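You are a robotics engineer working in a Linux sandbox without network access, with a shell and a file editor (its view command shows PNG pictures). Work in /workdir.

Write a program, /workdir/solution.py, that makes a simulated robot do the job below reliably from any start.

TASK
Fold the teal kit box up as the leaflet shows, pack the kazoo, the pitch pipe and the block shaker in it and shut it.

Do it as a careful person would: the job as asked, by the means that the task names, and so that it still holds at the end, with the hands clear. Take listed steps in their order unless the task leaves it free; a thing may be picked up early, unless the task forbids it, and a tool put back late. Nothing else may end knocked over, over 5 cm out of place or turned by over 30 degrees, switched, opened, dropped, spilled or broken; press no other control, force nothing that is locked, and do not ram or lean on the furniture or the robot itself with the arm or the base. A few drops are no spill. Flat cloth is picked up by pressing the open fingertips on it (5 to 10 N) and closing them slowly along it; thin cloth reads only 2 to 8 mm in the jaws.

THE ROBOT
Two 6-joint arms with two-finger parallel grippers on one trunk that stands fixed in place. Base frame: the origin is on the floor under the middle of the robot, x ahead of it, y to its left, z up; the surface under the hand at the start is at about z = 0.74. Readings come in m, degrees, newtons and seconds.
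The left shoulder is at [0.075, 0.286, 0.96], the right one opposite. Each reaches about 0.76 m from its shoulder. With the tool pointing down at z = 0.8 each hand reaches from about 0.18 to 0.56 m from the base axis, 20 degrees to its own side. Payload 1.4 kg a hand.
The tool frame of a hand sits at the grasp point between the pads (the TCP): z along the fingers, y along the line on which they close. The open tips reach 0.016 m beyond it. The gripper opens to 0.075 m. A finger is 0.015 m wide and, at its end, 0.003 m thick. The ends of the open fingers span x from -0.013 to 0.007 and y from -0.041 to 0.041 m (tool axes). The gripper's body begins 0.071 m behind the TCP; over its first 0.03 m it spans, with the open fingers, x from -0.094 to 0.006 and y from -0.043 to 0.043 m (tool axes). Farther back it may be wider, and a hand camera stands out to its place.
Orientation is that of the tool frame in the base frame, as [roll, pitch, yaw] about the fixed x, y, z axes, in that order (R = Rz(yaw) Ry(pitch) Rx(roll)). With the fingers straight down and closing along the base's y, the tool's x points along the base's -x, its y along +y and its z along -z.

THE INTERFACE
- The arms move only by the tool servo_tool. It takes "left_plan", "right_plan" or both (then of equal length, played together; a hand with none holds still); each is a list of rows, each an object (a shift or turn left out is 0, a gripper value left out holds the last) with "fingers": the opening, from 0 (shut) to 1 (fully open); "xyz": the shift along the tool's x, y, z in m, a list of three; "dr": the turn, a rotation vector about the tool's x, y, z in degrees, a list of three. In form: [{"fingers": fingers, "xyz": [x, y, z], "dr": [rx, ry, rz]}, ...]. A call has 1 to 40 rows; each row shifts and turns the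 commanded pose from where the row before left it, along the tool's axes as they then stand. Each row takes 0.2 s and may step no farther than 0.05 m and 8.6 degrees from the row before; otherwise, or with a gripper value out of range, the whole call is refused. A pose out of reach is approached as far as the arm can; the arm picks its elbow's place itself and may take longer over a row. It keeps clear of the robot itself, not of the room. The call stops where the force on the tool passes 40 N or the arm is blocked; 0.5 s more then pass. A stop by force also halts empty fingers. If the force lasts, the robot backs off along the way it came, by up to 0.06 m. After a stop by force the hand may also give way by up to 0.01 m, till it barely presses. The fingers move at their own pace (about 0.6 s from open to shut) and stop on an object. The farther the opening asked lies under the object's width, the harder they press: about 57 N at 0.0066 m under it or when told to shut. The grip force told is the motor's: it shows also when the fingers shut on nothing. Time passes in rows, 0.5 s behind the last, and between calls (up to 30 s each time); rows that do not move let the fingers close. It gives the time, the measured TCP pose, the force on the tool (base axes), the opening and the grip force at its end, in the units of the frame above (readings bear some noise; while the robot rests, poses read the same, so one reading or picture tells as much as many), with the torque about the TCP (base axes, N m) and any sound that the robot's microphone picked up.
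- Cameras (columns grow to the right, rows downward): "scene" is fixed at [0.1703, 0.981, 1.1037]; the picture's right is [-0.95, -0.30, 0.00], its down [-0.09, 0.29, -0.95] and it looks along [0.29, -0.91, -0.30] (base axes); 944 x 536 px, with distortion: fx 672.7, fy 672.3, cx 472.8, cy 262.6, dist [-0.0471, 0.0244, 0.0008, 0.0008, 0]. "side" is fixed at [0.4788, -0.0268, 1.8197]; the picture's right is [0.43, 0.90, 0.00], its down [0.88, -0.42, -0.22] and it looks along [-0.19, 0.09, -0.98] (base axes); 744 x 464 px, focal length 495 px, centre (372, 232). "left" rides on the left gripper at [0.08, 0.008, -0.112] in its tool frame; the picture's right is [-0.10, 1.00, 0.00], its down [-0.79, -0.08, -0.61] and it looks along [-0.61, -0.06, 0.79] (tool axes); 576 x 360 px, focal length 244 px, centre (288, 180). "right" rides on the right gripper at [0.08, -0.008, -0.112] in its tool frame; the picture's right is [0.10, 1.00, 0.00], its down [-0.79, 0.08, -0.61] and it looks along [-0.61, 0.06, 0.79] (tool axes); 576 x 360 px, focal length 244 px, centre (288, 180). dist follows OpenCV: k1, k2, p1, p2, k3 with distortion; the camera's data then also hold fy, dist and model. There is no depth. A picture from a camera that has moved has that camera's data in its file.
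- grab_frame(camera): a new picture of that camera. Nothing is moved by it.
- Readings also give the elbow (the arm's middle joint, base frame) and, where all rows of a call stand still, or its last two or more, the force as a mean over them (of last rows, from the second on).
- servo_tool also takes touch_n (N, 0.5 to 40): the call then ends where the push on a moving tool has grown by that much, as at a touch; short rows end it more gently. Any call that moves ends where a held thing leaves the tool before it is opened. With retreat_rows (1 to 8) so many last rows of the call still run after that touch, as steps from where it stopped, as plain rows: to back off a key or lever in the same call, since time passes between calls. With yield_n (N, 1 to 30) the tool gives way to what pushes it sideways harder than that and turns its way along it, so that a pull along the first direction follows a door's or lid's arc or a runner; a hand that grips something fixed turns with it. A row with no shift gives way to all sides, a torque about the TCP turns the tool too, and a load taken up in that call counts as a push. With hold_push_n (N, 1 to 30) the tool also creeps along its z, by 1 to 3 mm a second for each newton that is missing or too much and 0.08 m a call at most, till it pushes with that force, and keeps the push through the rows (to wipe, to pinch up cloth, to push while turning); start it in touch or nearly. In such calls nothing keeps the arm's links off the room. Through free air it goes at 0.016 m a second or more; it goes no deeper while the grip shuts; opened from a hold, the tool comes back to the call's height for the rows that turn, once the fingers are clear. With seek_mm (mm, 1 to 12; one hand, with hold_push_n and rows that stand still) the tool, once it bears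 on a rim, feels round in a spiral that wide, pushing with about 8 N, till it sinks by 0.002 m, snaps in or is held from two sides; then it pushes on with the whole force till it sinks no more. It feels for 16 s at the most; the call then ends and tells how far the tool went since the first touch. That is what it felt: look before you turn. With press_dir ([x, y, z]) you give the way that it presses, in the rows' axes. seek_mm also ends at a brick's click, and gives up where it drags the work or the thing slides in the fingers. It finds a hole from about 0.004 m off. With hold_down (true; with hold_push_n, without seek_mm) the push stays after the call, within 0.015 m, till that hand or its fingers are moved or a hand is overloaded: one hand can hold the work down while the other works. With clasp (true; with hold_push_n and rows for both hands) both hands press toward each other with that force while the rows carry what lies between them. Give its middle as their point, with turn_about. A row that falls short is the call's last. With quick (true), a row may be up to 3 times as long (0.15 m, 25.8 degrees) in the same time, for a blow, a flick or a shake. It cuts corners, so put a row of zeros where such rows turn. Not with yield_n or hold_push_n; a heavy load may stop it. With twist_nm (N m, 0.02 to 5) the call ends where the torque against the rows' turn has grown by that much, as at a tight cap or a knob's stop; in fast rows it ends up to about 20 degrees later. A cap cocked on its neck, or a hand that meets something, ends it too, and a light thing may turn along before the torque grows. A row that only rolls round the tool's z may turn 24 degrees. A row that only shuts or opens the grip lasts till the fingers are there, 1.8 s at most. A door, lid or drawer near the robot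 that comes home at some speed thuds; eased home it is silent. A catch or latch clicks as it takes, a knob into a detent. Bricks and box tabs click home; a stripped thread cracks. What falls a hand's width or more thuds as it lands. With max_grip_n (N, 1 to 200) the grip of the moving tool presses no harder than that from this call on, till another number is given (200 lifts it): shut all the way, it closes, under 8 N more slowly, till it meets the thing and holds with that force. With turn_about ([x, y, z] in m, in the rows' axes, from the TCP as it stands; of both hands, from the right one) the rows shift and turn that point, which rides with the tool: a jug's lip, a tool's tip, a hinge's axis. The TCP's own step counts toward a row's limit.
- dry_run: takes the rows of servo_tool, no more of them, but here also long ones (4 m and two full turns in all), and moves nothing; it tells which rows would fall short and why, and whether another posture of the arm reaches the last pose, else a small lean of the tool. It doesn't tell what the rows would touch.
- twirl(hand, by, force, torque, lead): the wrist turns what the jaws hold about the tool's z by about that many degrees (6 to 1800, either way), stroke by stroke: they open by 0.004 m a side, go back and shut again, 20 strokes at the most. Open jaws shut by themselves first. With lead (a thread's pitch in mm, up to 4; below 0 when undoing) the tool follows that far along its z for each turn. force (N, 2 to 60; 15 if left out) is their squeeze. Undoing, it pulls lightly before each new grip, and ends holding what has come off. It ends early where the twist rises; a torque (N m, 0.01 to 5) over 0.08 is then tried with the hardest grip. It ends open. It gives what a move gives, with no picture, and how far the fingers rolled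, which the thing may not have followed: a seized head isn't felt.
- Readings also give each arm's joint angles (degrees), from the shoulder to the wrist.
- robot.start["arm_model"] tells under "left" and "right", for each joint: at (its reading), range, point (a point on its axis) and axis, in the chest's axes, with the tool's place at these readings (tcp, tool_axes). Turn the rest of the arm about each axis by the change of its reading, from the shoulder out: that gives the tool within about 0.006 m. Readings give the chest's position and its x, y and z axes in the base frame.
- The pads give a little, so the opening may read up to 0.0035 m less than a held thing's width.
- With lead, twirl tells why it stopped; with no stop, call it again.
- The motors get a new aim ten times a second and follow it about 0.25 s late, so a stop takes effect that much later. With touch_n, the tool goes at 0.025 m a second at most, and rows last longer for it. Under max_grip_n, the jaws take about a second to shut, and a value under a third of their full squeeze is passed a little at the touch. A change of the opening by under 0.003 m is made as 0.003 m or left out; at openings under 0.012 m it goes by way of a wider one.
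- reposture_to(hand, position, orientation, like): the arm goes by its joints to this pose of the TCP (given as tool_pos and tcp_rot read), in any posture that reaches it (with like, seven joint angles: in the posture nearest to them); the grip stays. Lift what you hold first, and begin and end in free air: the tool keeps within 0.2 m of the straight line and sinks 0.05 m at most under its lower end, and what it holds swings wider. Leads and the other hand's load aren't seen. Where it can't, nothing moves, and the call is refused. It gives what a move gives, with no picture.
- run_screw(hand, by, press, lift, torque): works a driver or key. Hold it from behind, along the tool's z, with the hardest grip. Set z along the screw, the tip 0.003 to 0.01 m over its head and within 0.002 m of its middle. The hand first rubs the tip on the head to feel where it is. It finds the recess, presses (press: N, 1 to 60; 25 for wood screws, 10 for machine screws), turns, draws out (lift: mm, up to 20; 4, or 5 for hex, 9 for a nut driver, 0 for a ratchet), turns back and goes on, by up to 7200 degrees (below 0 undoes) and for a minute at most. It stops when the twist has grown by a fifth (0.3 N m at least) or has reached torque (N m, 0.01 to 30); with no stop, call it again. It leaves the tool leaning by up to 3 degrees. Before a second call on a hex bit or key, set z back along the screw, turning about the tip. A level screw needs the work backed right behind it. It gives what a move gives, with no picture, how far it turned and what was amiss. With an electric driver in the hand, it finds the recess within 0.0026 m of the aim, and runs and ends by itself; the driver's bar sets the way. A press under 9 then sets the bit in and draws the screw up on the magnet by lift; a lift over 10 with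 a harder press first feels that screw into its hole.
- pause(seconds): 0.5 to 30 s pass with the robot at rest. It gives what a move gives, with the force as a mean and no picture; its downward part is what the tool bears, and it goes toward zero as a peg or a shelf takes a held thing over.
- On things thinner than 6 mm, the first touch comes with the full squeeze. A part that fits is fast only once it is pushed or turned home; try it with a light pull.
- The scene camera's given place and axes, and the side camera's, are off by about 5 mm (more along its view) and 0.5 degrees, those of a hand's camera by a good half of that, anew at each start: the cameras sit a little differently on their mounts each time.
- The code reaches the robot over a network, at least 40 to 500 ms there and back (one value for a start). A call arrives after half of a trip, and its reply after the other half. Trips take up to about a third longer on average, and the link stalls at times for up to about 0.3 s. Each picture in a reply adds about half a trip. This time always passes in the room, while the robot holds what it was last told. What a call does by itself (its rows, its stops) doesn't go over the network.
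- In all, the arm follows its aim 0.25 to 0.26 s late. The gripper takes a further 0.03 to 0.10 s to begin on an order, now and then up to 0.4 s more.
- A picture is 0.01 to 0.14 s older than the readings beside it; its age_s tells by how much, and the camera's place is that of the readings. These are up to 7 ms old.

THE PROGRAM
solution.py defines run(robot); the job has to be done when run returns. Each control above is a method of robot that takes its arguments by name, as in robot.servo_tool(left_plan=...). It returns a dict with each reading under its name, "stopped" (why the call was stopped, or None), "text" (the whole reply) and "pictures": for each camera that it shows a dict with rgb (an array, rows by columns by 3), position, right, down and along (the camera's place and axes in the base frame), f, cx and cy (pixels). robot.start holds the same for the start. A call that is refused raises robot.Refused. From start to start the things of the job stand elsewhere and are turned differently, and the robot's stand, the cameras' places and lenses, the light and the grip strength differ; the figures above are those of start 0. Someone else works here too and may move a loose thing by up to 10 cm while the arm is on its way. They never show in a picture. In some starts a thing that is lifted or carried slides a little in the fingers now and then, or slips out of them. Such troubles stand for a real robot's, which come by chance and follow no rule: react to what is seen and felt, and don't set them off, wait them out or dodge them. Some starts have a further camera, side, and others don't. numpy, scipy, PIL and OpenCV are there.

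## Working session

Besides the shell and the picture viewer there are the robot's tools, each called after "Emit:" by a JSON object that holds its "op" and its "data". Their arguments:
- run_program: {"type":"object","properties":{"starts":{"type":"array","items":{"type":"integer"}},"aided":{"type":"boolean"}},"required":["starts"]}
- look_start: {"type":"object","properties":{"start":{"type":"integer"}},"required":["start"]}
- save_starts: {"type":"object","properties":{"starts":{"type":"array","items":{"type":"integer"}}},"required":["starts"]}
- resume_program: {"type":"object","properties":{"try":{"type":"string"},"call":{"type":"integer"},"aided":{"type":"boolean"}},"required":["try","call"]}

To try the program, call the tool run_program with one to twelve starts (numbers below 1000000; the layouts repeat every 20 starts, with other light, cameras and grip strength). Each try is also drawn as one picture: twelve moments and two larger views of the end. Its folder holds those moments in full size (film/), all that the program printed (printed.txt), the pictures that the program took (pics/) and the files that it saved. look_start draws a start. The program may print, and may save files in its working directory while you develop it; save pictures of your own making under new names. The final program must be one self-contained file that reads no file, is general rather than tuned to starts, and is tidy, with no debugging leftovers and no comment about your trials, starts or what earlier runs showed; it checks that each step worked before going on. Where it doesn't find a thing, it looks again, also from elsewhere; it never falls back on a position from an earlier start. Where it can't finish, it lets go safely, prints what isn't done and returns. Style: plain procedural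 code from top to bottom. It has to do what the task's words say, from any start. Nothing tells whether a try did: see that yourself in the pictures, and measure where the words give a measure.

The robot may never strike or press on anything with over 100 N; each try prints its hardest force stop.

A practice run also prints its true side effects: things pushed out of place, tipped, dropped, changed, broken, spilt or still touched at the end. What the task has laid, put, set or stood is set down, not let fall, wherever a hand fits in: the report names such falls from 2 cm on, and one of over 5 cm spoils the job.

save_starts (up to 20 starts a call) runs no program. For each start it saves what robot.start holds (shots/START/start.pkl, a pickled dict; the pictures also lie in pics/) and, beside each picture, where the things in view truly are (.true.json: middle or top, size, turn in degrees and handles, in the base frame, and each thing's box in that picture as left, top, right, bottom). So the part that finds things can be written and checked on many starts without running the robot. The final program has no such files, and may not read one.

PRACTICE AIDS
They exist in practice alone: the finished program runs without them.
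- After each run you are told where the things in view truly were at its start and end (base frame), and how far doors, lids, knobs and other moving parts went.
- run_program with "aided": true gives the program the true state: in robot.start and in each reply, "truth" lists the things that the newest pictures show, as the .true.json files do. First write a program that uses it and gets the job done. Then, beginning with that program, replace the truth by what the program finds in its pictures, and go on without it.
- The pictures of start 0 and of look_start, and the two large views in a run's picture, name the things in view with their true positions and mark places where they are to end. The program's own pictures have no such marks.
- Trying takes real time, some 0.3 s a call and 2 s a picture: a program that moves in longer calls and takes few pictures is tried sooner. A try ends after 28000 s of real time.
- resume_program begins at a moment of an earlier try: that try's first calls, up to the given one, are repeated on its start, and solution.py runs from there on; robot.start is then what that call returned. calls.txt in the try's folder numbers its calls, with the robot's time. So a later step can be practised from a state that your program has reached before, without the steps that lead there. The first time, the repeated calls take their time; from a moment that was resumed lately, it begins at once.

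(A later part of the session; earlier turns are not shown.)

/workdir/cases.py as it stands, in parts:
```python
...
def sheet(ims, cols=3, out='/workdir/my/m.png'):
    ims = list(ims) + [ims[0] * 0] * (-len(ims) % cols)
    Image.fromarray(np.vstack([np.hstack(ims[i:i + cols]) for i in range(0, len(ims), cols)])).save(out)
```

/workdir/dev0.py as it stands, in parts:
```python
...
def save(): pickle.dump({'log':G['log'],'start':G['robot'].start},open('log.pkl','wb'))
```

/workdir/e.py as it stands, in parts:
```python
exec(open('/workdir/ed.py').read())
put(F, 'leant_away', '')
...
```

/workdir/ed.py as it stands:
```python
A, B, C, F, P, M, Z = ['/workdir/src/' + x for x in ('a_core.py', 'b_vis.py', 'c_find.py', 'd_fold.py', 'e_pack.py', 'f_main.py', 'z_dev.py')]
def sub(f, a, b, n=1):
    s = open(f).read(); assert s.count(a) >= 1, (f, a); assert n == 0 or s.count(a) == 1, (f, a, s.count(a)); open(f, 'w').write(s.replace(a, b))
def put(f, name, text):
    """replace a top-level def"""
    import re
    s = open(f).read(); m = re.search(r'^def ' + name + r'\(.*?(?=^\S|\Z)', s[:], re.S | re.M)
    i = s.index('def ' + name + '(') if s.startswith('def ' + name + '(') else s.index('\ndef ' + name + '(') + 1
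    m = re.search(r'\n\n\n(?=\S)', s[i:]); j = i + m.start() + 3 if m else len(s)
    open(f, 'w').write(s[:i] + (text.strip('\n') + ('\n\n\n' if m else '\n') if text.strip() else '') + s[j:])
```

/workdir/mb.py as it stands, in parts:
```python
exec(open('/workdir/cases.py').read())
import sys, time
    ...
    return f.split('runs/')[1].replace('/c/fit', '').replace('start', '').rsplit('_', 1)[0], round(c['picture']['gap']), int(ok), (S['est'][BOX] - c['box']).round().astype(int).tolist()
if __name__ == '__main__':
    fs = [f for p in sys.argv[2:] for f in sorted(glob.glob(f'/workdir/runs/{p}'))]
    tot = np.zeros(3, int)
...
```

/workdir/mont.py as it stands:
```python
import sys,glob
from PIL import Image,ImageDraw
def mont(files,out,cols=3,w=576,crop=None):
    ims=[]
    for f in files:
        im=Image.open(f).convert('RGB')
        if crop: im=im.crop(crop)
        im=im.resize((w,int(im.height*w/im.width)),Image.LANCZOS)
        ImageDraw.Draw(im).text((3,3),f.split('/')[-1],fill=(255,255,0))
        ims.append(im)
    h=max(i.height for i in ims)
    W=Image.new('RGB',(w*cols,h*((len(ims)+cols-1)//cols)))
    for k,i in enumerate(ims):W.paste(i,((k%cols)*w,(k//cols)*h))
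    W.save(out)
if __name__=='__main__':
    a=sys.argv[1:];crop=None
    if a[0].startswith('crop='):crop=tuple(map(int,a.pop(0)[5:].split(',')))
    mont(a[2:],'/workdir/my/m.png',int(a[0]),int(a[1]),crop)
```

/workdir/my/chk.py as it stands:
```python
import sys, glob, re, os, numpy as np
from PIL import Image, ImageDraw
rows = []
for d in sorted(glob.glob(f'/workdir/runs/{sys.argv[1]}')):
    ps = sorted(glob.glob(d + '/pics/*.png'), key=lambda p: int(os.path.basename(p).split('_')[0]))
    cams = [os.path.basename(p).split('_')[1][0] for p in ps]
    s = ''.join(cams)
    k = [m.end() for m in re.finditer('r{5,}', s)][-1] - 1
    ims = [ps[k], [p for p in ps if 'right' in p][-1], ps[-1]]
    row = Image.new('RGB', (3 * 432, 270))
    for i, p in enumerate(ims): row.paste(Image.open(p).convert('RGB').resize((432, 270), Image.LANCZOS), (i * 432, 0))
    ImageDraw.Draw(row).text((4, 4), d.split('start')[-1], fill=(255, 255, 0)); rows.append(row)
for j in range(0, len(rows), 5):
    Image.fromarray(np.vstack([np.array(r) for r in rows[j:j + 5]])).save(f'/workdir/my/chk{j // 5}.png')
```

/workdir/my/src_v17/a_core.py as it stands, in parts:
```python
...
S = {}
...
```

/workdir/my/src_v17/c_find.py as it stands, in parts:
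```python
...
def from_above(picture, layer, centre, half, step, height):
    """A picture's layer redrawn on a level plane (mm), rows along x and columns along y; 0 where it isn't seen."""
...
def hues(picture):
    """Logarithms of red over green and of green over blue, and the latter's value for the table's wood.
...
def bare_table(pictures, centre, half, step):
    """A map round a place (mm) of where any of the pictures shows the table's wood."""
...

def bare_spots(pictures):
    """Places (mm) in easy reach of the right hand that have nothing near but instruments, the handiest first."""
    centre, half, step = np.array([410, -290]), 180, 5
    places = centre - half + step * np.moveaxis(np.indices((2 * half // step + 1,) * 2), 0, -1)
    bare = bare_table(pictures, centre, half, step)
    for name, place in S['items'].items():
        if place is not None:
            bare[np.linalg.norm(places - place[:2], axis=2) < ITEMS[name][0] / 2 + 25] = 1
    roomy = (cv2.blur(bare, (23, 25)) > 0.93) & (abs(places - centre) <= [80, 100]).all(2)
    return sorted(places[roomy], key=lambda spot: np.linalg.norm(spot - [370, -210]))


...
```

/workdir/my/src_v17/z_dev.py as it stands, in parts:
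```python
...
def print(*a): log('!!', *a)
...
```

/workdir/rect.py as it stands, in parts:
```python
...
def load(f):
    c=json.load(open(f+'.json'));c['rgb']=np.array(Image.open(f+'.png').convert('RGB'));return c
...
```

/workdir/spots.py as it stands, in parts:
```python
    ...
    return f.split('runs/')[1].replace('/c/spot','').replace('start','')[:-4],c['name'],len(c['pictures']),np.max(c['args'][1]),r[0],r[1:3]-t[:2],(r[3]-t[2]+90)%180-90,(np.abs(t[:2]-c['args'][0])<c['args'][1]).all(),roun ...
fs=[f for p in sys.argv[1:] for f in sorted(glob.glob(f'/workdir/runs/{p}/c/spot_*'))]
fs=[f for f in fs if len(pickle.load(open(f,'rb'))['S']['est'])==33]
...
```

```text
truly, at the start (base frame, m): teal kit box middle [0.378, 0.158, 0.741], turned 11.0 degrees; kazoo middle [0.453, -0.155, 0.753], turned -132.0 degrees; teal kit box inside top [0.378, 0.16, 0.743], turned 11.0 degrees; pitch pipe middle [0.569, -0.071, 0.749], turned 15.0 degrees; block shaker middle [0.473, -0.063, 0.755], turned 17.0 degrees; teal kit box left side middle [0.276, 0.139, 0.741], turned to 0.0 degrees (shut 90.0, open 0.0); teal kit box left back ear middle [0.256, 0.246, 0.741], turned to 0.0 degrees (shut 90.0, open 0.0); teal kit box back wall middle [0.358, 0.265, 0.741], turned to -0.0 degrees (shut 90.0, open 0.0); teal kit box inner wall middle [0.408, 0.0, 0.741], turned to 0.0 degrees (shut 90.0, open 0.0); teal kit box left front ear middle [0.297, 0.029, 0.741], turned to -0.0 degrees (shut 90.0, open 0.0); teal kit box wall top middle [0.403, 0.025, 0.741], turned to -0.0 degrees (shut 90.0, open 0.0); teal kit box front wall middle [0.399, 0.051, 0.741], turned to -0.0 degrees (shut 90.0, open 0.0); teal kit box left lid wing middle [0.246, 0.353, 0.741], turned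 to 0.0 degrees (shut 90.0, open 0.0); teal kit box right side middle [0.481, 0.177, 0.741], turned to 0.0 degrees (shut 90.0, open 0.0); teal kit box lid middle [0.339, 0.368, 0.741], turned to 0.0 degrees (shut 90.0, open 0.0); teal kit box right back ear middle [0.461, 0.284, 0.741], turned to 0.0 degrees (shut 90.0, open 0.0)
truly, at the end (base frame, m): teal kit box middle [0.373, 0.048, 0.741], turned -3.0 degrees; kazoo middle [0.337, 0.056, 0.756], turned -92.0 degrees; teal kit box inside top [0.373, 0.049, 0.743], turned -3.0 degrees; pitch pipe middle [0.397, 0.007, 0.752], turned 77.0 degrees; block shaker middle [0.398, 0.073, 0.758], turned 87.0 degrees; blue patch lead middle [0.365, -0.457, 0.743]; yellow patch lead middle [0.445, -0.457, 0.743]; blue patch plug middle [0.345, -0.562, 0.747], turned 111.0 degrees; blue patch plug middle [0.385, -0.562, 0.747], turned 12.0 degrees; yellow patch plug middle [0.425, -0.562, 0.747], turned 171.0 degrees; yellow patch plug middle [0.465, -0.562, 0.747], turned 14.0 degrees; red patch lead middle [0.525, -0.457, 0.743]; red patch plug middle [0.505, -0.562, 0.747], turned 128.0 degrees; teal kit box left back ear middle [0.321, 0.134, 0.764], turned to 89.3 degrees (shut 90.0, open 0.0); red patch plug middle [0.545, -0.562, 0.747], turned 130.0 degrees; teal kit box back wall middle [0.378, 0.135, 0.764], turned to 87.1 degrees (shut 90.0, open 0.0)
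truly, parts that move: teal kit box left side turns from 90 (shut) to 0 (open) degrees: 0 at the start, 0 to 134.1 on the way, 89.1 at the end; teal kit box left back ear turns from 90 (shut) to 0 (open) degrees: 0 at the start, -0.9 to 146.1 on the way, 89.3 at the end; teal kit box back wall turns from 90 (shut) to 0 (open) degrees: -0 at the start, -0.1 to 90.6 on the way, 87.1 at the end; teal kit box inner wall turns from 90 (shut) to 0 (open) degrees: 0 at the start, 0 to 141.2 on the way, 98.7 at the end; teal kit box left front ear turns from 90 (shut) to 0 (open) degrees: -0 at the start, -0 to 144.8 on the way, 89.6 at the end; teal kit box wall top turns from 90 (shut) to 0 (open) degrees: -0 at the start, -1.5 to 80.5 on the way, 80.2 at the end; teal kit box front wall turns from 90 (shut) to 0 (open) degrees: -0 at the start, -0.1 to 90.7 on the way, 89.4 at the end; teal kit box left lid wing turns from 90 (shut) to 0 (open) degrees: 0 at the start, 0 to 151.5 on the way, 90 at the end
The box is folded, packed and shut.

start 243: the program ran to its end; ended at 2109 s after 788 calls; force stops 1, the hardest at 40 N; side effects: none; picture: runs/117_start243/film.png
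truly, at the start (base frame, m): teal kit box middle [0.302, 0.08, 0.741], turned 4.0 degrees; kazoo middle [0.207, -0.195, 0.753], turned -138.0 degrees; teal kit box inside top [0.302, 0.082, 0.743], turned 4.0 degrees; pitch pipe middle [0.566, -0.137, 0.749], turned -70.0 degrees; block shaker middle [0.337, -0.183, 0.755], turned -142.0 degrees; teal kit box inner wall middle [0.315, -0.08, 0.741], turned to 0.0 degrees (shut 90.0, open 0.0); teal kit box back wall middle [0.294, 0.189, 0.741], turned to -0.0 degrees (shut 90.0, open 0.0); teal kit box wall top middle [0.313, -0.055, 0.741], turned to -0.0 degrees (shut 90.0, open 0.0); teal kit box right side middle [0.406, 0.088, 0.741], turned to 0.0 degrees (shut 90.0, open 0.0); teal kit box left side middle [0.199, 0.072, 0.741], turned to 0.0 degrees (shut 90.0, open 0.0); teal kit box front wall middle [0.311, -0.029, 0.741], turned to -0.0 degrees (shut 90.0, open 0.0); teal kit box right back ear middle [0.398, 0.196, 0.741], turned to 0.0 degrees (shut 90.0, open 0.0); teal kit box left back ear middle [0.191, 0.181, 0.741], turned to 0.0 degrees (shut 90.0, open 0.0); teal kit box right front ear middle [0.415, -0.023, 0.741], turned to -0.0 degrees (shut 90.0, open 0.0); teal kit box left front ear middle [0.207, -0.039, 0.741], turned to -0.0 degrees (shut 90.0, open 0.0); teal kit box lid middle [0.286, 0.293, 0.741], turned to 0.0 degrees (shut 90.0, open 0.0)
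truly, at the end (base frame, m): teal kit box middle [0.373, 0.057, 0.741], turned -3.0 degrees; kazoo middle [0.334, 0.068, 0.756], turned -93.0 degrees; pitch pipe middle [0.396, 0.016, 0.752], turned -1.0 degrees; block shaker middle [0.397, 0.093, 0.758], turned -94.0 degrees; yellow patch lead middle [0.295, -0.507, 0.743]; red patch lead middle [0.375, -0.507, 0.743]; blue patch lead middle [0.215, -0.507, 0.743]; yellow patch lead middle [0.455, -0.507, 0.743]; yellow patch plug middle [0.315, -0.612, 0.747], turned 14.0 degrees; yellow patch plug middle [0.275, -0.612, 0.747], turned 171.0 degrees; red patch plug middle [0.355, -0.612, 0.747], turned 128.0 degrees; blue patch plug middle [0.235, -0.612, 0.747], turned 12.0 degrees; red patch plug middle [0.395, -0.612, 0.747], turned 130.0 degrees; blue patch plug middle [0.195, -0.612, 0.747], turned 111.0 degrees; yellow patch plug middle [0.435, -0.612, 0.747], turned 171.0 degrees; yellow patch plug middle [0.475, -0.612, 0.747], turned 14.0 degrees
truly, parts that move: teal kit box inner wall turns from 90 (shut) to 0 (open) degrees: 0 at the start, 0 to 124.5 on the way, 99.2 at the end; teal kit box back wall turns from 90 (shut) to 0 (open) degrees: -0 at the start, -0.1 to 90.6 on the way, 87.1 at the end; teal kit box wall top turns from 90 (shut) to 0 (open) degrees: -0 at the start, -1.7 to 80.5 on the way, 79.7 at the end; teal kit box right side turns from 90 (shut) to 0 (open) degrees: 0 at the start, 0 to 134.4 on the way, 89.3 at the end; teal kit box left side turns from 90 (shut) to 0 (open) degrees: 0 at the start, 0 to 135 on the way, 89.1 at the end; teal kit box front wall turns from 90 (shut) to 0 (open) degrees: -0 at the start, -0.1 to 90.6 on the way, 89.5 at the end; teal kit box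 right back ear turns from 90 (shut) to 0 (open) degrees: 0 at the start, -0.4 to 145 on the way, 89.3 at the end; teal kit box left back ear turns from 90 (shut) to 0 (open) degrees: 0 at the start, -1.4 to 145 on the way, 89.3 at the end
The box is folded, packed and shut.

start 244: the program ran to its end; ended at 2063 s after 699 calls; force stops 0; side effects: none; picture: runs/117_start244/film.png
truly, at the start (base frame, m): teal kit box middle [0.391, 0.055, 0.741], turned 30.0 degrees; kazoo middle [0.284, -0.3, 0.753], turned 66.0 degrees; teal kit box inside top [0.39, 0.056, 0.743], turned 30.0 degrees; pitch pipe middle [0.558, -0.14, 0.749], turned 61.0 degrees; block shaker middle [0.508, -0.235, 0.755], turned 60.0 degrees; teal kit box back wall middle [0.335, 0.149, 0.741], turned to -0.0 degrees (shut 90.0, open 0.0); teal kit box left back ear middle [0.246, 0.096, 0.741], turned to 0.0 degrees (shut 90.0, open 0.0); teal kit box left side middle [0.301, 0.002, 0.741], turned to 0.0 degrees (shut 90.0, open 0.0); teal kit box right back ear middle [0.425, 0.201, 0.741], turned to 0.0 degrees (shut 90.0, open 0.0); teal kit box right side middle [0.48, 0.108, 0.741], turned to 0.0 degrees (shut 90.0, open 0.0); teal kit box lid middle [0.283, 0.239, 0.741], turned to 0.0 degrees (shut 90.0, open 0.0); teal kit box left lid wing middle [0.2, 0.194, 0.741], turned to 0.0 degrees (shut 90.0, open 0.0); teal kit box front wall middle [0.446, -0.039, 0.741], turned to -0.0 degrees (shut 90.0, open 0.0); teal kit box left front ear middle [0.358, -0.094, 0.741], turned to -0.0 degrees (shut 90.0, open 0.0); teal kit box wall top middle [0.459, -0.062, 0.741], turned to -0.0 degrees (shut 90.0, open 0.0); teal kit box right lid wing middle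 [0.362, 0.289, 0.741], turned to 0.0 degrees (shut 90.0, open 0.0)
truly, at the end (base frame, m): teal kit box middle [0.375, 0.05, 0.741], turned -1.0 degrees; kazoo middle [0.337, 0.056, 0.756], turned -92.0 degrees; teal kit box inside top [0.375, 0.052, 0.743], turned -1.0 degrees; pitch pipe middle [0.399, 0.014, 0.752], turned 131.0 degrees; block shaker middle [0.4, 0.083, 0.758], turned 88.0 degrees; blue patch lead middle [0.315, -0.507, 0.743]; yellow patch lead middle [0.395, -0.507, 0.743]; red patch lead middle [0.475, -0.507, 0.743]; blue patch plug middle [0.335, -0.612, 0.747], turned 12.0 degrees; blue patch plug middle [0.295, -0.612, 0.747], turned 111.0 degrees; yellow patch plug middle [0.375, -0.612, 0.747], turned 171.0 degrees; yellow patch plug middle [0.415, -0.612, 0.747], turned 14.0 degrees; red patch plug middle [0.455, -0.612, 0.747], turned 128.0 degrees; yellow patch lead middle [0.555, -0.507, 0.743]; red patch plug middle [0.495, -0.612, 0.747], turned 130.0 degrees; teal kit box left back ear middle [0.32, 0.135, 0.764], turned to 89.3 degrees (shut 90.0, open 0.0)
truly, parts that move: teal kit box back wall turns from 90 (shut) to 0 (open) degrees: -0 at the start, -0.1 to 90.6 on the way, 87.1 at the end; teal kit box left back ear turns from 90 (shut) to 0 (open) degrees: 0 at the start, -0.3 to 145.3 on the way, 89.3 at the end; teal kit box left side turns from 90 (shut) to 0 (open) degrees: 0 at the start, 0 to 134.3 on the way, 89.1 at the end; teal kit box right back ear turns from 90 (shut) to 0 (open) degrees: 0 at the start, 0 to 146.7 on the way, 89.4 at the end; teal kit box right side turns from 90 (shut) to 0 (open) degrees: 0 at the start, 0 to 128 on the way, 89.7 at the end; teal kit box lid turns from 90 (shut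) to 0 (open) degrees: 0 at the start, 0 to 92.5 on the way, 92.5 at the end; teal kit box left lid wing turns from 90 (shut) to 0 (open) degrees: 0 at the start, 0 to 151 on the way, 89.2 at the end; teal kit box front wall turns from 90 (shut) to 0 (open) degrees: -0 at the start, -0.1 to 90.7 on the way, 89.4 at the end
The box is folded, packed and shut.

start 245: the program ran to its end; ended at 1818 s after 720 calls; force stops 0; side effects: none; picture: runs/117_start245/film.png
truly, at the start (base frame, m): teal kit box middle [0.29, 0.202, 0.741], turned 29.0 degrees; kazoo middle [0.502, -0.173, 0.753], turned -157.0 degrees; teal kit box inside top [0.289, 0.204, 0.743], turned 29.0 degrees; pitch pipe middle [0.234, -0.122, 0.749], turned 150.0 degrees; block shaker middle [0.548, -0.045, 0.755], turned -26.0 degrees; teal kit box left front ear middle [0.253, 0.054, 0.741], turned to -0.0 degrees (shut 90.0, open 0.0); teal kit box inner wall middle [0.368, 0.061, 0.741], turned to 0.0 degrees (shut 90.0, open 0.0); teal kit box front wall middle [0.343, 0.106, 0.741], turned to -0.0 degrees (shut 90.0, open 0.0); teal kit box wall top middle [0.355, 0.084, 0.741], turned to -0.0 degrees (shut 90.0, open 0.0); teal kit box left side middle [0.199, 0.152, 0.741], turned to 0.0 degrees (shut 90.0, open 0.0); teal kit box right side middle [0.381, 0.252, 0.741], turned to 0.0 degrees (shut 90.0, open 0.0); teal kit box back wall middle [0.237, 0.298, 0.741], turned to -0.0 degrees (shut 90.0, open 0.0); teal kit box right front ear middle [0.435, 0.155, 0.741], turned to -0.0 degrees (shut 90.0, open 0.0); teal kit box left back ear middle [0.147, 0.247, 0.741], turned to 0.0 degrees (shut 90.0, open 0.0); teal kit box right back ear middle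 [0.329, 0.348, 0.741], turned to 0.0 degrees (shut 90.0, open 0.0); yellow patch lead middle [0.345, -0.407, 0.743]
truly, at the end (base frame, m): teal kit box middle [0.378, 0.045, 0.741], turned -3.0 degrees; kazoo middle [0.34, 0.053, 0.756], turned -91.0 degrees; teal kit box inside top [0.378, 0.046, 0.743], turned -3.0 degrees; pitch pipe middle [0.403, 0.003, 0.752], turned -154.0 degrees; block shaker middle [0.401, 0.068, 0.758], turned 87.0 degrees; yellow patch lead middle [0.345, -0.404, 0.743]; blue patch lead middle [0.265, -0.407, 0.743]; yellow patch plug middle [0.325, -0.51, 0.747], turned 161.0 degrees; blue patch plug middle [0.285, -0.512, 0.747], turned 12.0 degrees; yellow patch plug middle [0.365, -0.509, 0.747], turned 25.0 degrees; red patch lead middle [0.425, -0.407, 0.743]; red patch plug middle [0.405, -0.512, 0.747], turned 128.0 degrees; red patch plug middle [0.445, -0.512, 0.747], turned 130.0 degrees; yellow patch plug middle [0.485, -0.512, 0.747], turned 171.0 degrees; yellow patch lead middle [0.505, -0.407, 0.743]; yellow patch plug middle [0.525, -0.512, 0.747], turned 14.0 degrees
truly, parts that move: teal kit box left front ear turns from 90 (shut) to 0 (open) degrees: -0 at the start, -0.1 to 147.7 on the way, 89.6 at the end; teal kit box inner wall turns from 90 (shut) to 0 (open) degrees: 0 at the start, 0 to 132.6 on the way, 98.2 at the end; teal kit box front wall turns from 90 (shut) to 0 (open) degrees: -0 at the start, -0.1 to 90.6 on the way, 89.4 at the end; teal kit box wall top turns from 90 (shut) to 0 (open) degrees: -0 at the start, -1.6 to 81.1 on the way, 80.8 at the end; teal kit box left side turns from 90 (shut) to 0 (open) degrees: 0 at the start, 0 to 134.2 on the way, 89 at the end; teal kit box right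 side turns from 90 (shut) to 0 (open) degrees: 0 at the start, 0 to 133.1 on the way, 89.5 at the end; teal kit box back wall turns from 90 (shut) to 0 (open) degrees: -0 at the start, -0.1 to 90.6 on the way, 87.1 at the end; teal kit box right front ear turns from 90 (shut) to 0 (open) degrees: -0 at the start, -0 to 143.2 on the way, 89.6 at the end
The box is folded, packed and shut.

start 246: the program ran to its end; ended at 1788 s after 700 calls; force stops 0; side effects: none; picture: runs/117_start246/film.png
truly, at the start (base frame, m): teal kit box middle [0.482, 0.163, 0.741], turned 24.0 degrees; kazoo middle [0.415, -0.082, 0.753], turned -4.0 degrees; teal kit box inside top [0.482, 0.164, 0.743], turned 24.0 degrees; pitch pipe middle [0.545, -0.192, 0.749], turned -105.0 degrees; block shaker middle [0.706, -0.078, 0.755], turned 180.0 degrees; blue patch plug middle [0.395, -0.562, 0.747], turned 111.0 degrees; blue patch plug middle [0.435, -0.562, 0.747], turned 12.0 degrees; blue patch lead middle [0.415, -0.457, 0.743]; yellow patch plug middle [0.475, -0.562, 0.747], turned 171.0 degrees; teal kit box left side middle [0.387, 0.12, 0.741], turned to 0.0 degrees (shut 90.0, open 0.0); teal kit box left back ear middle [0.343, 0.219, 0.741], turned to 0.0 degrees (shut 90.0, open 0.0); yellow patch lead middle [0.495, -0.457, 0.743]; yellow patch plug middle [0.515, -0.562, 0.747], turned 14.0 degrees; teal kit box left front ear middle [0.433, 0.018, 0.741], turned to -0.0 degrees (shut 90.0, open 0.0); red patch plug middle [0.555, -0.562, 0.747], turned 128.0 degrees; teal kit box back wall middle [0.437, 0.262, 0.741], turned to -0.0 degrees (shut 90.0, open 0.0)
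truly, at the end (base frame, m): teal kit box middle [0.374, 0.05, 0.741], turned -3.0 degrees; kazoo middle [0.334, 0.043, 0.756], turned 86.0 degrees; pitch pipe middle [0.397, 0.01, 0.752], turned -30.0 degrees; block shaker middle [0.397, 0.078, 0.758], turned -93.0 degrees; blue patch lead middle [0.415, -0.457, 0.743]; blue patch plug middle [0.395, -0.562, 0.747], turned 111.0 degrees; blue patch plug middle [0.435, -0.562, 0.747], turned 12.0 degrees; yellow patch lead middle [0.495, -0.457, 0.743]; yellow patch plug middle [0.475, -0.562, 0.747], turned 171.0 degrees; yellow patch plug middle [0.515, -0.562, 0.747], turned 14.0 degrees; red patch lead middle [0.575, -0.457, 0.743]; teal kit box left back ear middle [0.321, 0.136, 0.764], turned to 89.4 degrees (shut 90.0, open 0.0); teal kit box back wall middle [0.378, 0.137, 0.764], turned to 87.1 degrees (shut 90.0, open 0.0); red patch plug middle [0.555, -0.562, 0.747], turned 128.0 degrees; teal kit box right back ear middle [0.434, 0.13, 0.764], turned to 89.3 degrees (shut 90.0, open 0.0); red patch plug middle [0.595, -0.562, 0.747], turned 130.0 degrees
truly, parts that move: teal kit box left side turns from 90 (shut) to 0 (open) degrees: 0 at the start, 0 to 130.3 on the way, 89.1 at the end; teal kit box left back ear turns from 90 (shut) to 0 (open) degrees: 0 at the start, 0 to 148.1 on the way, 89.4 at the end; teal kit box left front ear turns from 90 (shut) to 0 (open) degrees: -0 at the start, -0 to 143.1 on the way, 89.6 at the end; teal kit box back wall turns from 90 (shut) to 0 (open) degrees: -0 at the start, -0.1 to 90.6 on the way, 87.1 at the end; teal kit box left lid wing turns from 90 (shut) to 0 (open) degrees: 0 at the start, 0 to 151.9 on the way, 90 at the end; teal kit box front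 wall turns from 90 (shut) to 0 (open) degrees: -0 at the start, -0.1 to 90.8 on the way, 89.5 at the end; teal kit box lid turns from 90 (shut) to 0 (open) degrees: 0 at the start, -0.1 to 92.3 on the way, 92.3 at the end; teal kit box right back ear turns from 90 (shut) to 0 (open) degrees: 0 at the start, 0 to 147.8 on the way, 89.3 at the end
The box is folded, packed and shut.

start 247: the program ran to its end; ended at 1698 s after 632 calls; force stops 1, the hardest at 40 N; side effects: none; picture: runs/117_start247/film.png
truly, at the start (base frame, m): teal kit box middle [0.311, 0.119, 0.741], turned -3.0 degrees; kazoo middle [0.35, -0.164, 0.753], turned -100.0 degrees; teal kit box inside top [0.311, 0.12, 0.743], turned -3.0 degrees; pitch pipe middle [0.553, -0.202, 0.749], turned 152.0 degrees; block shaker middle [0.551, -0.072, 0.755], turned -151.0 degrees; teal kit box inner wall middle [0.303, -0.042, 0.741], turned to 0.0 degrees (shut 90.0, open 0.0); teal kit box front wall middle [0.306, 0.01, 0.741], turned to -0.0 degrees (shut 90.0, open 0.0); teal kit box left front ear middle [0.202, 0.012, 0.741], turned to -0.0 degrees (shut 90.0, open 0.0); teal kit box wall top middle [0.304, -0.016, 0.741], turned to -0.0 degrees (shut 90.0, open 0.0); teal kit box left side middle [0.207, 0.124, 0.741], turned to 0.0 degrees (shut 90.0, open 0.0); teal kit box right front ear middle [0.41, 0.002, 0.741], turned to -0.0 degrees (shut 90.0, open 0.0); teal kit box right side middle [0.415, 0.114, 0.741], turned to 0.0 degrees (shut 90.0, open 0.0); teal kit box back wall middle [0.316, 0.228, 0.741], turned to -0.0 degrees (shut 90.0, open 0.0); teal kit box left back ear middle [0.212, 0.232, 0.741], turned to 0.0 degrees (shut 90.0,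 open 0.0); teal kit box right back ear middle [0.42, 0.222, 0.741], turned to 0.0 degrees (shut 90.0, open 0.0); teal kit box lid middle [0.321, 0.332, 0.741], turned to 0.0 degrees (shut 90.0, open 0.0)
truly, at the end (base frame, m): teal kit box middle [0.375, 0.051, 0.741], turned -4.0 degrees; kazoo middle [0.335, 0.06, 0.756], turned -93.0 degrees; teal kit box inside top [0.375, 0.053, 0.743], turned -4.0 degrees; pitch pipe middle [0.396, 0.007, 0.752], turned -133.0 degrees; block shaker middle [0.401, 0.078, 0.758], turned -94.0 degrees; yellow patch lead middle [0.345, -0.457, 0.743]; blue patch lead middle [0.265, -0.457, 0.743]; red patch lead middle [0.425, -0.457, 0.743]; yellow patch plug middle [0.325, -0.562, 0.747], turned 171.0 degrees; blue patch plug middle [0.285, -0.562, 0.747], turned 12.0 degrees; yellow patch plug middle [0.365, -0.562, 0.747], turned 14.0 degrees; red patch plug middle [0.405, -0.562, 0.747], turned 128.0 degrees; red patch plug middle [0.445, -0.562, 0.747], turned 130.0 degrees; yellow patch lead middle [0.505, -0.457, 0.743]; yellow patch plug middle [0.485, -0.562, 0.747], turned 171.0 degrees; yellow patch plug middle [0.525, -0.562, 0.747], turned 14.0 degrees
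truly, parts that move: teal kit box inner wall turns from 90 (shut) to 0 (open) degrees: 0 at the start, 0 to 124 on the way, 99.1 at the end; teal kit box front wall turns from 90 (shut) to 0 (open) degrees: -0 at the start, -0.1 to 90.8 on the way, 89.4 at the end; teal kit box left front ear turns from 90 (shut) to 0 (open) degrees: -0 at the start, -0 to 145.5 on the way, 89.6 at the end; teal kit box wall top turns from 90 (shut) to 0 (open) degrees: -0 at the start, -1.7 to 80.2 on the way, 79.9 at the end; teal kit box left side turns from 90 (shut) to 0 (open) degrees: 0 at the start, 0 to 131.5 on the way, 89.1 at the end; teal kit box right front ear turns from 90 (shut) to 0 (open) degrees: -0 at the start, -1.8 to 145.8 on the way, 89.6 at the end; teal kit box right side turns from 90 (shut) to 0 (open) degrees: 0 at the start, 0 to 135.2 on the way, 89.1 at the end; teal kit box back wall turns from 90 (shut) to 0 (open) degrees: -0 at the start, -0.1 to 90.6 on the way, 87.1 at the end
The box is folded, packed and shut.

start 248: the program ran to its end; ended at 1889 s after 725 calls; force stops 0; side effects: none; picture: runs/117_start248/film.png
truly, at the start (base frame, m): teal kit box middle [0.433, 0.174, 0.741], turned -3.0 degrees; kazoo middle [0.333, -0.059, 0.753], turned 142.0 degrees; teal kit box inside top [0.433, 0.176, 0.743], turned -3.0 degrees; pitch pipe middle [0.452, -0.118, 0.749], turned -1.0 degrees; block shaker middle [0.588, -0.124, 0.755], turned -3.0 degrees; teal kit box left side middle [0.329, 0.18, 0.741], turned to 0.0 degrees (shut 90.0, open 0.0); teal kit box left back ear middle [0.335, 0.288, 0.741], turned to 0.0 degrees (shut 90.0, open 0.0); teal kit box back wall middle [0.439, 0.284, 0.741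], turned to -0.0 degrees (shut 90.0, open 0.0); teal kit box left front ear middle [0.323, 0.068, 0.741], turned to -0.0 degrees (shut 90.0, open 0.0); blue patch lead middle [0.366, -0.457, 0.743]; teal kit box front wall middle [0.427, 0.065, 0.741], turned to -0.0 degrees (shut 90.0, open 0.0); blue patch plug middle [0.345, -0.562, 0.747], turned 111.0 degrees; teal kit box wall top middle [0.426, 0.039, 0.741], turned to -0.0 degrees (shut 90.0, open 0.0); teal kit box right side middle [0.537, 0.169, 0.741], turned to 0.0 degrees (shut 90.0, open 0.0); teal kit box left lid wing middle [0.35, 0.395, 0.741], turned to 0.0 degrees (shut 90.0, open 0.0); blue patch plug middle [0.385, -0.562, 0.747], turned 12.0 degrees
truly, at the end (base frame, m): teal kit box middle [0.372, 0.051, 0.741], turned -3.0 degrees; kazoo middle [0.334, 0.06, 0.756], turned -93.0 degrees; teal kit box inside top [0.372, 0.053, 0.743], turned -3.0 degrees; pitch pipe middle [0.395, 0.013, 0.752], turned 71.0 degrees; block shaker middle [0.397, 0.088, 0.758], turned 87.0 degrees; blue patch lead middle [0.366, -0.457, 0.743]; yellow patch lead middle [0.445, -0.456, 0.743]; blue patch plug middle [0.345, -0.562, 0.747], turned 111.0 degrees; blue patch plug middle [0.385, -0.562, 0.747], turned 12.0 degrees; yellow patch plug middle [0.425, -0.562, 0.747], turned 171.0 degrees; yellow patch plug middle [0.465, -0.562, 0.747], turned 14.0 degrees; red patch lead middle [0.525, -0.457, 0.743]; red patch plug middle [0.505, -0.562, 0.747], turned 128.0 degrees; teal kit box left back ear middle [0.32, 0.138, 0.764], turned to 89.3 degrees (shut 90.0, open 0.0); red patch plug middle [0.545, -0.562, 0.747], turned 130.0 degrees; teal kit box back wall middle [0.377, 0.139, 0.764], turned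 to 87.1 degrees (shut 90.0, open 0.0)
truly, parts that move: teal kit box left side turns from 90 (shut) to 0 (open) degrees: 0 at the start, 0 to 134.3 on the way, 89.1 at the end; teal kit box left back ear turns from 90 (shut) to 0 (open) degrees: 0 at the start, -0.3 to 147.7 on the way, 89.3 at the end; teal kit box back wall turns from 90 (shut) to 0 (open) degrees: -0 at the start, -0.1 to 90.6 on the way, 87.1 at the end; teal kit box left front ear turns from 90 (shut) to 0 (open) degrees: -0 at the start, -0.3 to 146.7 on the way, 89.6 at the end; teal kit box front wall turns from 90 (shut) to 0 (open) degrees: -0 at the start, -0.1 to 90.9 on the way, 89.4 at the end; teal kit box wall top turns from 90 (shut) to 0 (open) degrees: -0 at the start, -1.7 to 80.8 on the way, 80.4 at the end; teal kit box right side turns from 90 (shut) to 0 (open) degrees: 0 at the start, 0 to 125.3 on the way, 89.1 at the end; teal kit box left lid wing turns from 90 (shut) to 0 (open) degrees: 0 at the start, 0 to 155.1 on the way, 92 at the end
The box is folded, packed and shut.

start 249: the program ran to its end; ended at 2054 s after 735 calls; force stops 0; side effects: none; picture: runs/117_start249/film.png
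truly, at the start (base frame, m): teal kit box middle [0.392, -0.092, 0.741], turned -8.0 degrees; kazoo middle [0.24, -0.278, 0.753], turned 141.0 degrees; teal kit box inside top [0.393, -0.09, 0.743], turned -8.0 degrees; pitch pipe middle [0.529, -0.315, 0.749], turned 5.0 degrees; block shaker middle [0.327, -0.362, 0.755], turned -92.0 degrees; teal kit box left back ear middle [0.304, 0.03, 0.741], turned to 0.0 degrees (shut 90.0, open 0.0); teal kit box left side middle [0.289, -0.078, 0.741], turned to 0.0 degrees (shut 90.0, open 0.0); teal kit box inner wall middle [0.371, -0.251, 0.741], turned to 0.0 degrees (shut 90.0, open 0.0); teal kit box back wall middle [0.407, 0.016, 0.741], turned to -0.0 degrees (shut 90.0, open 0.0); teal kit box wall top middle [0.374, -0.226, 0.741], turned to -0.0 degrees (shut 90.0, open 0.0); teal kit box left front ear middle [0.274, -0.189, 0.741], turned to -0.0 degrees (shut 90.0, open 0.0); teal kit box left lid wing middle [0.328, 0.135, 0.741], turned to 0.0 degrees (shut 90.0, open 0.0); teal kit box front wall middle [0.378, -0.2, 0.741], turned to -0.0 degrees (shut 90.0, open 0.0); teal kit box lid middle [0.421, 0.119, 0.741], turned to 0.0 degrees (shut 90.0, open 0.0); blue patch lead middle [0.265, -0.557, 0.743]; yellow patch lead middle [0.345, -0.557, 0.743]
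truly, at the end (base frame, m): teal kit box middle [0.373, 0.051, 0.741], turned -2.0 degrees; kazoo middle [0.334, 0.058, 0.756], turned -92.0 degrees; pitch pipe middle [0.397, 0.008, 0.752], turned 94.0 degrees; block shaker middle [0.398, 0.081, 0.758], turned -93.0 degrees; yellow patch lead middle [0.345, -0.557, 0.743]; blue patch lead middle [0.265, -0.557, 0.743]; red patch lead middle [0.425, -0.557, 0.743]; yellow patch lead middle [0.505, -0.557, 0.743]; yellow patch plug middle [0.325, -0.662, 0.747], turned 171.0 degrees; blue patch plug middle [0.285, -0.662, 0.747], turned 12.0 degrees; yellow patch plug middle [0.365, -0.662, 0.747], turned 14.0 degrees; blue patch plug middle [0.245, -0.662, 0.747], turned 111.0 degrees; red patch plug middle [0.405, -0.662, 0.747], turned 128.0 degrees; teal kit box left back ear middle [0.321, 0.136, 0.764], turned to 89.4 degrees (shut 90.0, open 0.0); teal kit box back wall middle [0.377, 0.138, 0.764], turned to 87.1 degrees (shut 90.0, open 0.0); red patch plug middle [0.445, -0.662, 0.747], turned 130.0 degrees
truly, parts that move: teal kit box left back ear turns from 90 (shut) to 0 (open) degrees: 0 at the start, 0 to 154.5 on the way, 89.4 at the end; teal kit box left side turns from 90 (shut) to 0 (open) degrees: 0 at the start, 0 to 133.1 on the way, 89 at the end; teal kit box inner wall turns from 90 (shut) to 0 (open) degrees: 0 at the start, 0 to 124.6 on the way, 99.3 at the end; teal kit box back wall turns from 90 (shut) to 0 (open) degrees: -0 at the start, -0.1 to 90.6 on the way, 87.1 at the end; teal kit box wall top turns from 90 (shut) to 0 (open) degrees: -0 at the start, -1.8 to 80.7 on the way, 79.7 at the end; teal kit box left front ear turns from 90 (shut) to 0 (open) degrees: -0 at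 the start, -0 to 145.8 on the way, 89.6 at the end; teal kit box left lid wing turns from 90 (shut) to 0 (open) degrees: 0 at the start, 0 to 158.6 on the way, 94.3 at the end; teal kit box front wall turns from 90 (shut) to 0 (open) degrees: -0 at the start, -0.1 to 90.8 on the way, 89.5 at the end
The box is folded, packed and shut.
```

```bash
cd /workdir; python3 my/chk.py '117_*' && python3 - <<'E'
import glob, os, json, numpy as np
from PIL import Image, ImageDraw
ims=[Image.open(f'my/chk{i}.png') for i in range(3)]
rows=[np.array(im)[k:k+270] for im in ims for k in range(0,im.height,270)]
rows.append(rows[0]*0)
Image.fromarray(np.hstack([np.vstack(rows[:6]),np.vstack(rows[6:])])).resize((1728,1080),Image.LANCZOS).save('my/chk.png')
ps = sorted(glob.glob('runs/117_start245/pics/*right.png'), key=lambda p:int(os.path.basename(p).split('_')[0]))
for p in ps:
    j=json.load(open(p[:-3]+'json'))
    if j['position'][1]<-0.2: print(os.path.basename(p)[:3], np.round(j['position'],2).tolist(), end='; ')
E
ls runs/117_start245/film
```

```text
036 [0.24, -0.31, 1.09]; 054 [0.24, -0.31, 1.08]; 608 [0.36, -0.22, 0.91]; 640 [0.24, -0.31, 1.08]; 685 [0.23, -0.31, 0.92]; 710 [0.23, -0.24, 0.91]; 764 [0.36, -0.22, 0.96]; 778 [0.36, -0.22, 0.96]; 00_0s.png
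01_50s.png
02_98s.png
03_173s.png
04_288s.png
05_406s.png
06_629s.png
07_831s.png
08_1038s.png
09_1285s.png
10_1505s.png
11_1818s.png
```

View /workdir/my/chk.png

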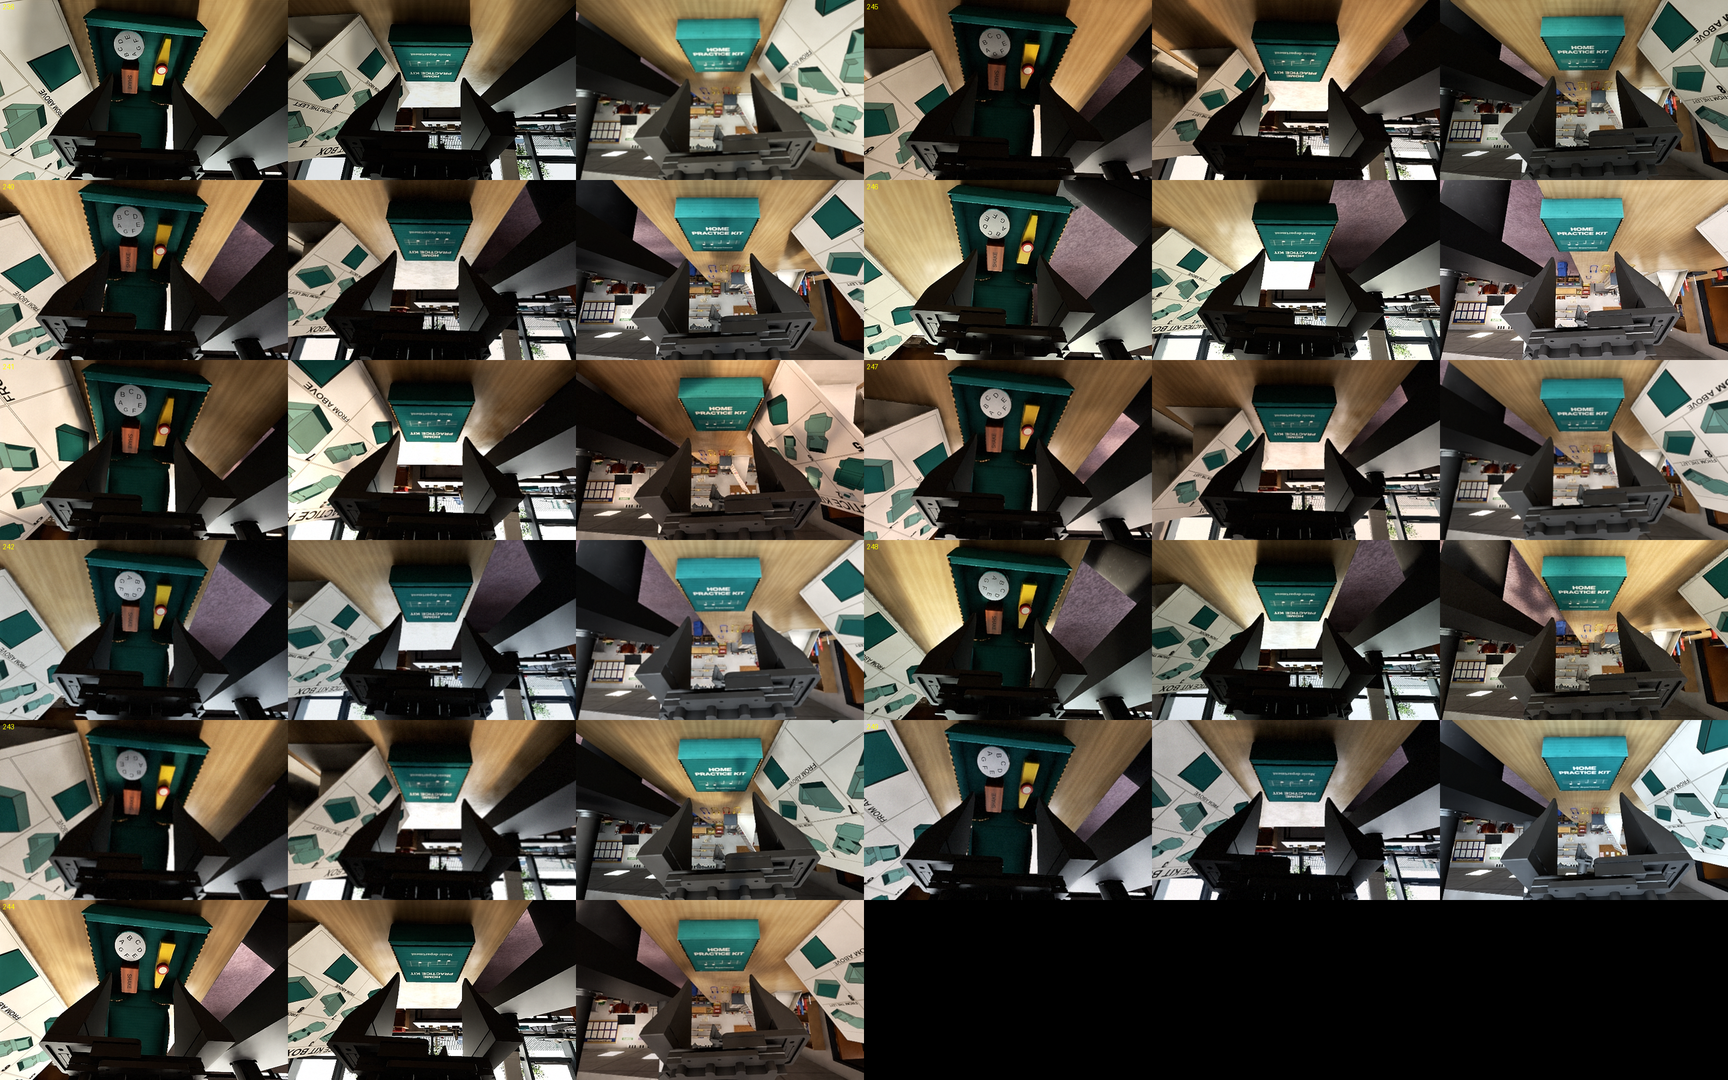

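```bash
cd /workdir && d=runs/117_start245/pics; python3 mont.py 2 576 $d/036_right.png $d/640_right.png $d/685_right.png $d/710_right.png
```

```text
(no output)
```

View /workdir/my/m.png

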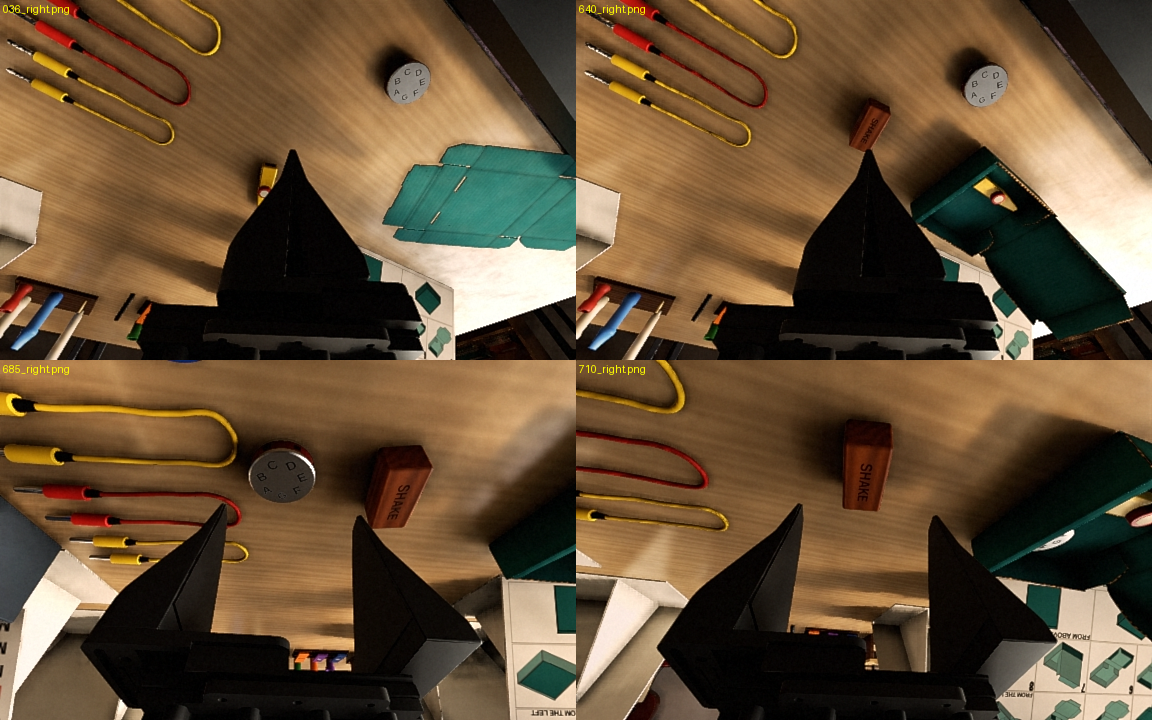

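```bash
cd /workdir && python3 - <<'E'
exec(open('/workdir/ed.py').read())
sub(C, '''def bare_spots(pictures):
''', '''def near_leads(pictures, centre, half, step):
    """A map round a place (mm) of what is near bright yellow, red or blue, for thin leads hide too little of the wood."""
    gaudy = 0
    for picture in pictures:
        red, yellow, wood = hues(picture)
        coloured = ((yellow > wood + 0.6) | (red > 0.75) | (yellow < -0.35)) & (picture['rgb'].max(2) > 50)
        gaudy = np.maximum(gaudy, from_above(picture, coloured.astype(np.float32), centre, half, step, 3))
    return cv2.dilate(gaudy, np.ones((30 // step + 1,) * 2)) > 0.5


def bare_spots(pictures):
''')
sub(C, '''    bare = bare_table(pictures, centre, half, step)
    for name''', '''    bare = bare_table(pictures, centre, half, step) * ~near_leads(pictures, centre, half, step)
    for name''')
E
cat > bs.py <<'E'
exec(open('/workdir/cases.py').read())
import sys, re, os
from multiprocessing import Pool
cv2.setNumThreads(1)
_nl = near_leads
def one(fs):
    global near_leads
    cs = [pickle.load(open(f, 'rb')) for f in fs]
    c = load(fs[0]); S['items'] = {k['name']: k['true'][:3] for k in cs}
    st = pickle.load(open(os.path.dirname(fs[0]) + '/../st_0.pkl', 'rb'))[1]['truth']
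    ly = st['blue patch lead']['centre'][1] * 1000 if 'blue patch lead' in st else np.nan
    out = []
    for nl in (lambda *a: np.zeros((73, 73), bool), _nl):
        near_leads = nl; sp = bare_spots(c['pictures'])
        items, got = dict(S['items']), []
        for name in items:
            ok = [s for s in sp if all(np.linalg.norm(s - p[:2]) > 95 for o, p in items.items() if o != name)]
            if ok: items[name] = ok[0]
            got.append(ok[0].tolist() if ok else None)
        out.append((len(sp), int(min(s[1] for s in sp) - ly) if sp else None, got))
    m = _nl(c['pictures'], np.array([410, -290]), 180, 5); b = bare_table(c['pictures'], np.array([410, -290]), 180, 5)
    im = np.dstack([m * 255, b * 120, b * 120]).astype(np.uint8)
    for s in sp: im[(s[0] - 230) // 5, (s[1] + 470) // 5, 1] = 255
    return fs[0].split('runs/')[1].split('/')[0], out, cv2.resize(np.pad(im, ((1, 1), (1, 1), (0, 0))), None, fx=2, fy=2, interpolation=0)
if __name__ == '__main__':
    jobs = [sorted(glob.glob(d + '/c/spot_*'))[:3] for p in sys.argv[1:] for d in sorted(glob.glob(f'/workdir/runs/{p}'))]
    res = Pool(2).map(one, [j for j in jobs if len(j) == 3])
    for name, out, _ in res: print(name.replace('start', ''), out[0][:2], out[0][2].count(None), '->', *out[1])
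    sheet([r[2] for r in res], 8)
E
python3 bs.py '108_*' '115_*' | tr -d ',' | cut -c1-110
```

```text
108_81 (726 217) 0 -> 726 217 [[435 -260] [350 -310] [440 -355]]
108_82 (1279 67) 0 -> 993 117 [[370 -210] [365 -305] [465 -215]]
108_83 (1353 117) 0 -> 1316 117 [[370 -210] [365 -305] [465 -215]]
108_85 (911 72) 0 -> 661 117 [[370 -210] [435 -280] [470 -190]]
108_86 (1017 67) 0 -> 816 112 [[370 -210] [365 -305] [465 -215]]
108_87 (1252 67) 0 -> 989 122 [[380 -255] [450 -190] [470 -290]]
108_88 (1310 67) 0 -> 995 117 [[370 -210] [365 -305] [465 -215]]
108_90 (957 57) 0 -> 668 112 [[370 -210] [435 -280] [470 -190]]
108_95 (1353 117) 0 -> 1348 117 [[360 -205] [370 -300] [455 -210]]
108_96 (1353 117) 0 -> 1341 117 [[380 -205] [385 -300] [470 -240]]
108_98 (1255 67) 0 -> 983 122 [[435 -310] [385 -190] [340 -275]]
108_99 (1118 167) 0 -> 1118 167 [[445 -190] [480 -280] [355 -225]]
115_101 (746 217) 0 -> 746 217 [[425 -270] [405 -365] [330 -305]]
115_110 (1353 17) 0 -> 654 122 [[370 -210] [465 -215] None]
115_214 (1353 17) 0 -> 636 117 [[380 -230] [470 -195] None]
115_74 (1353 17) 0 -> 614 117 [[370 -235] [455 -190] None]
```

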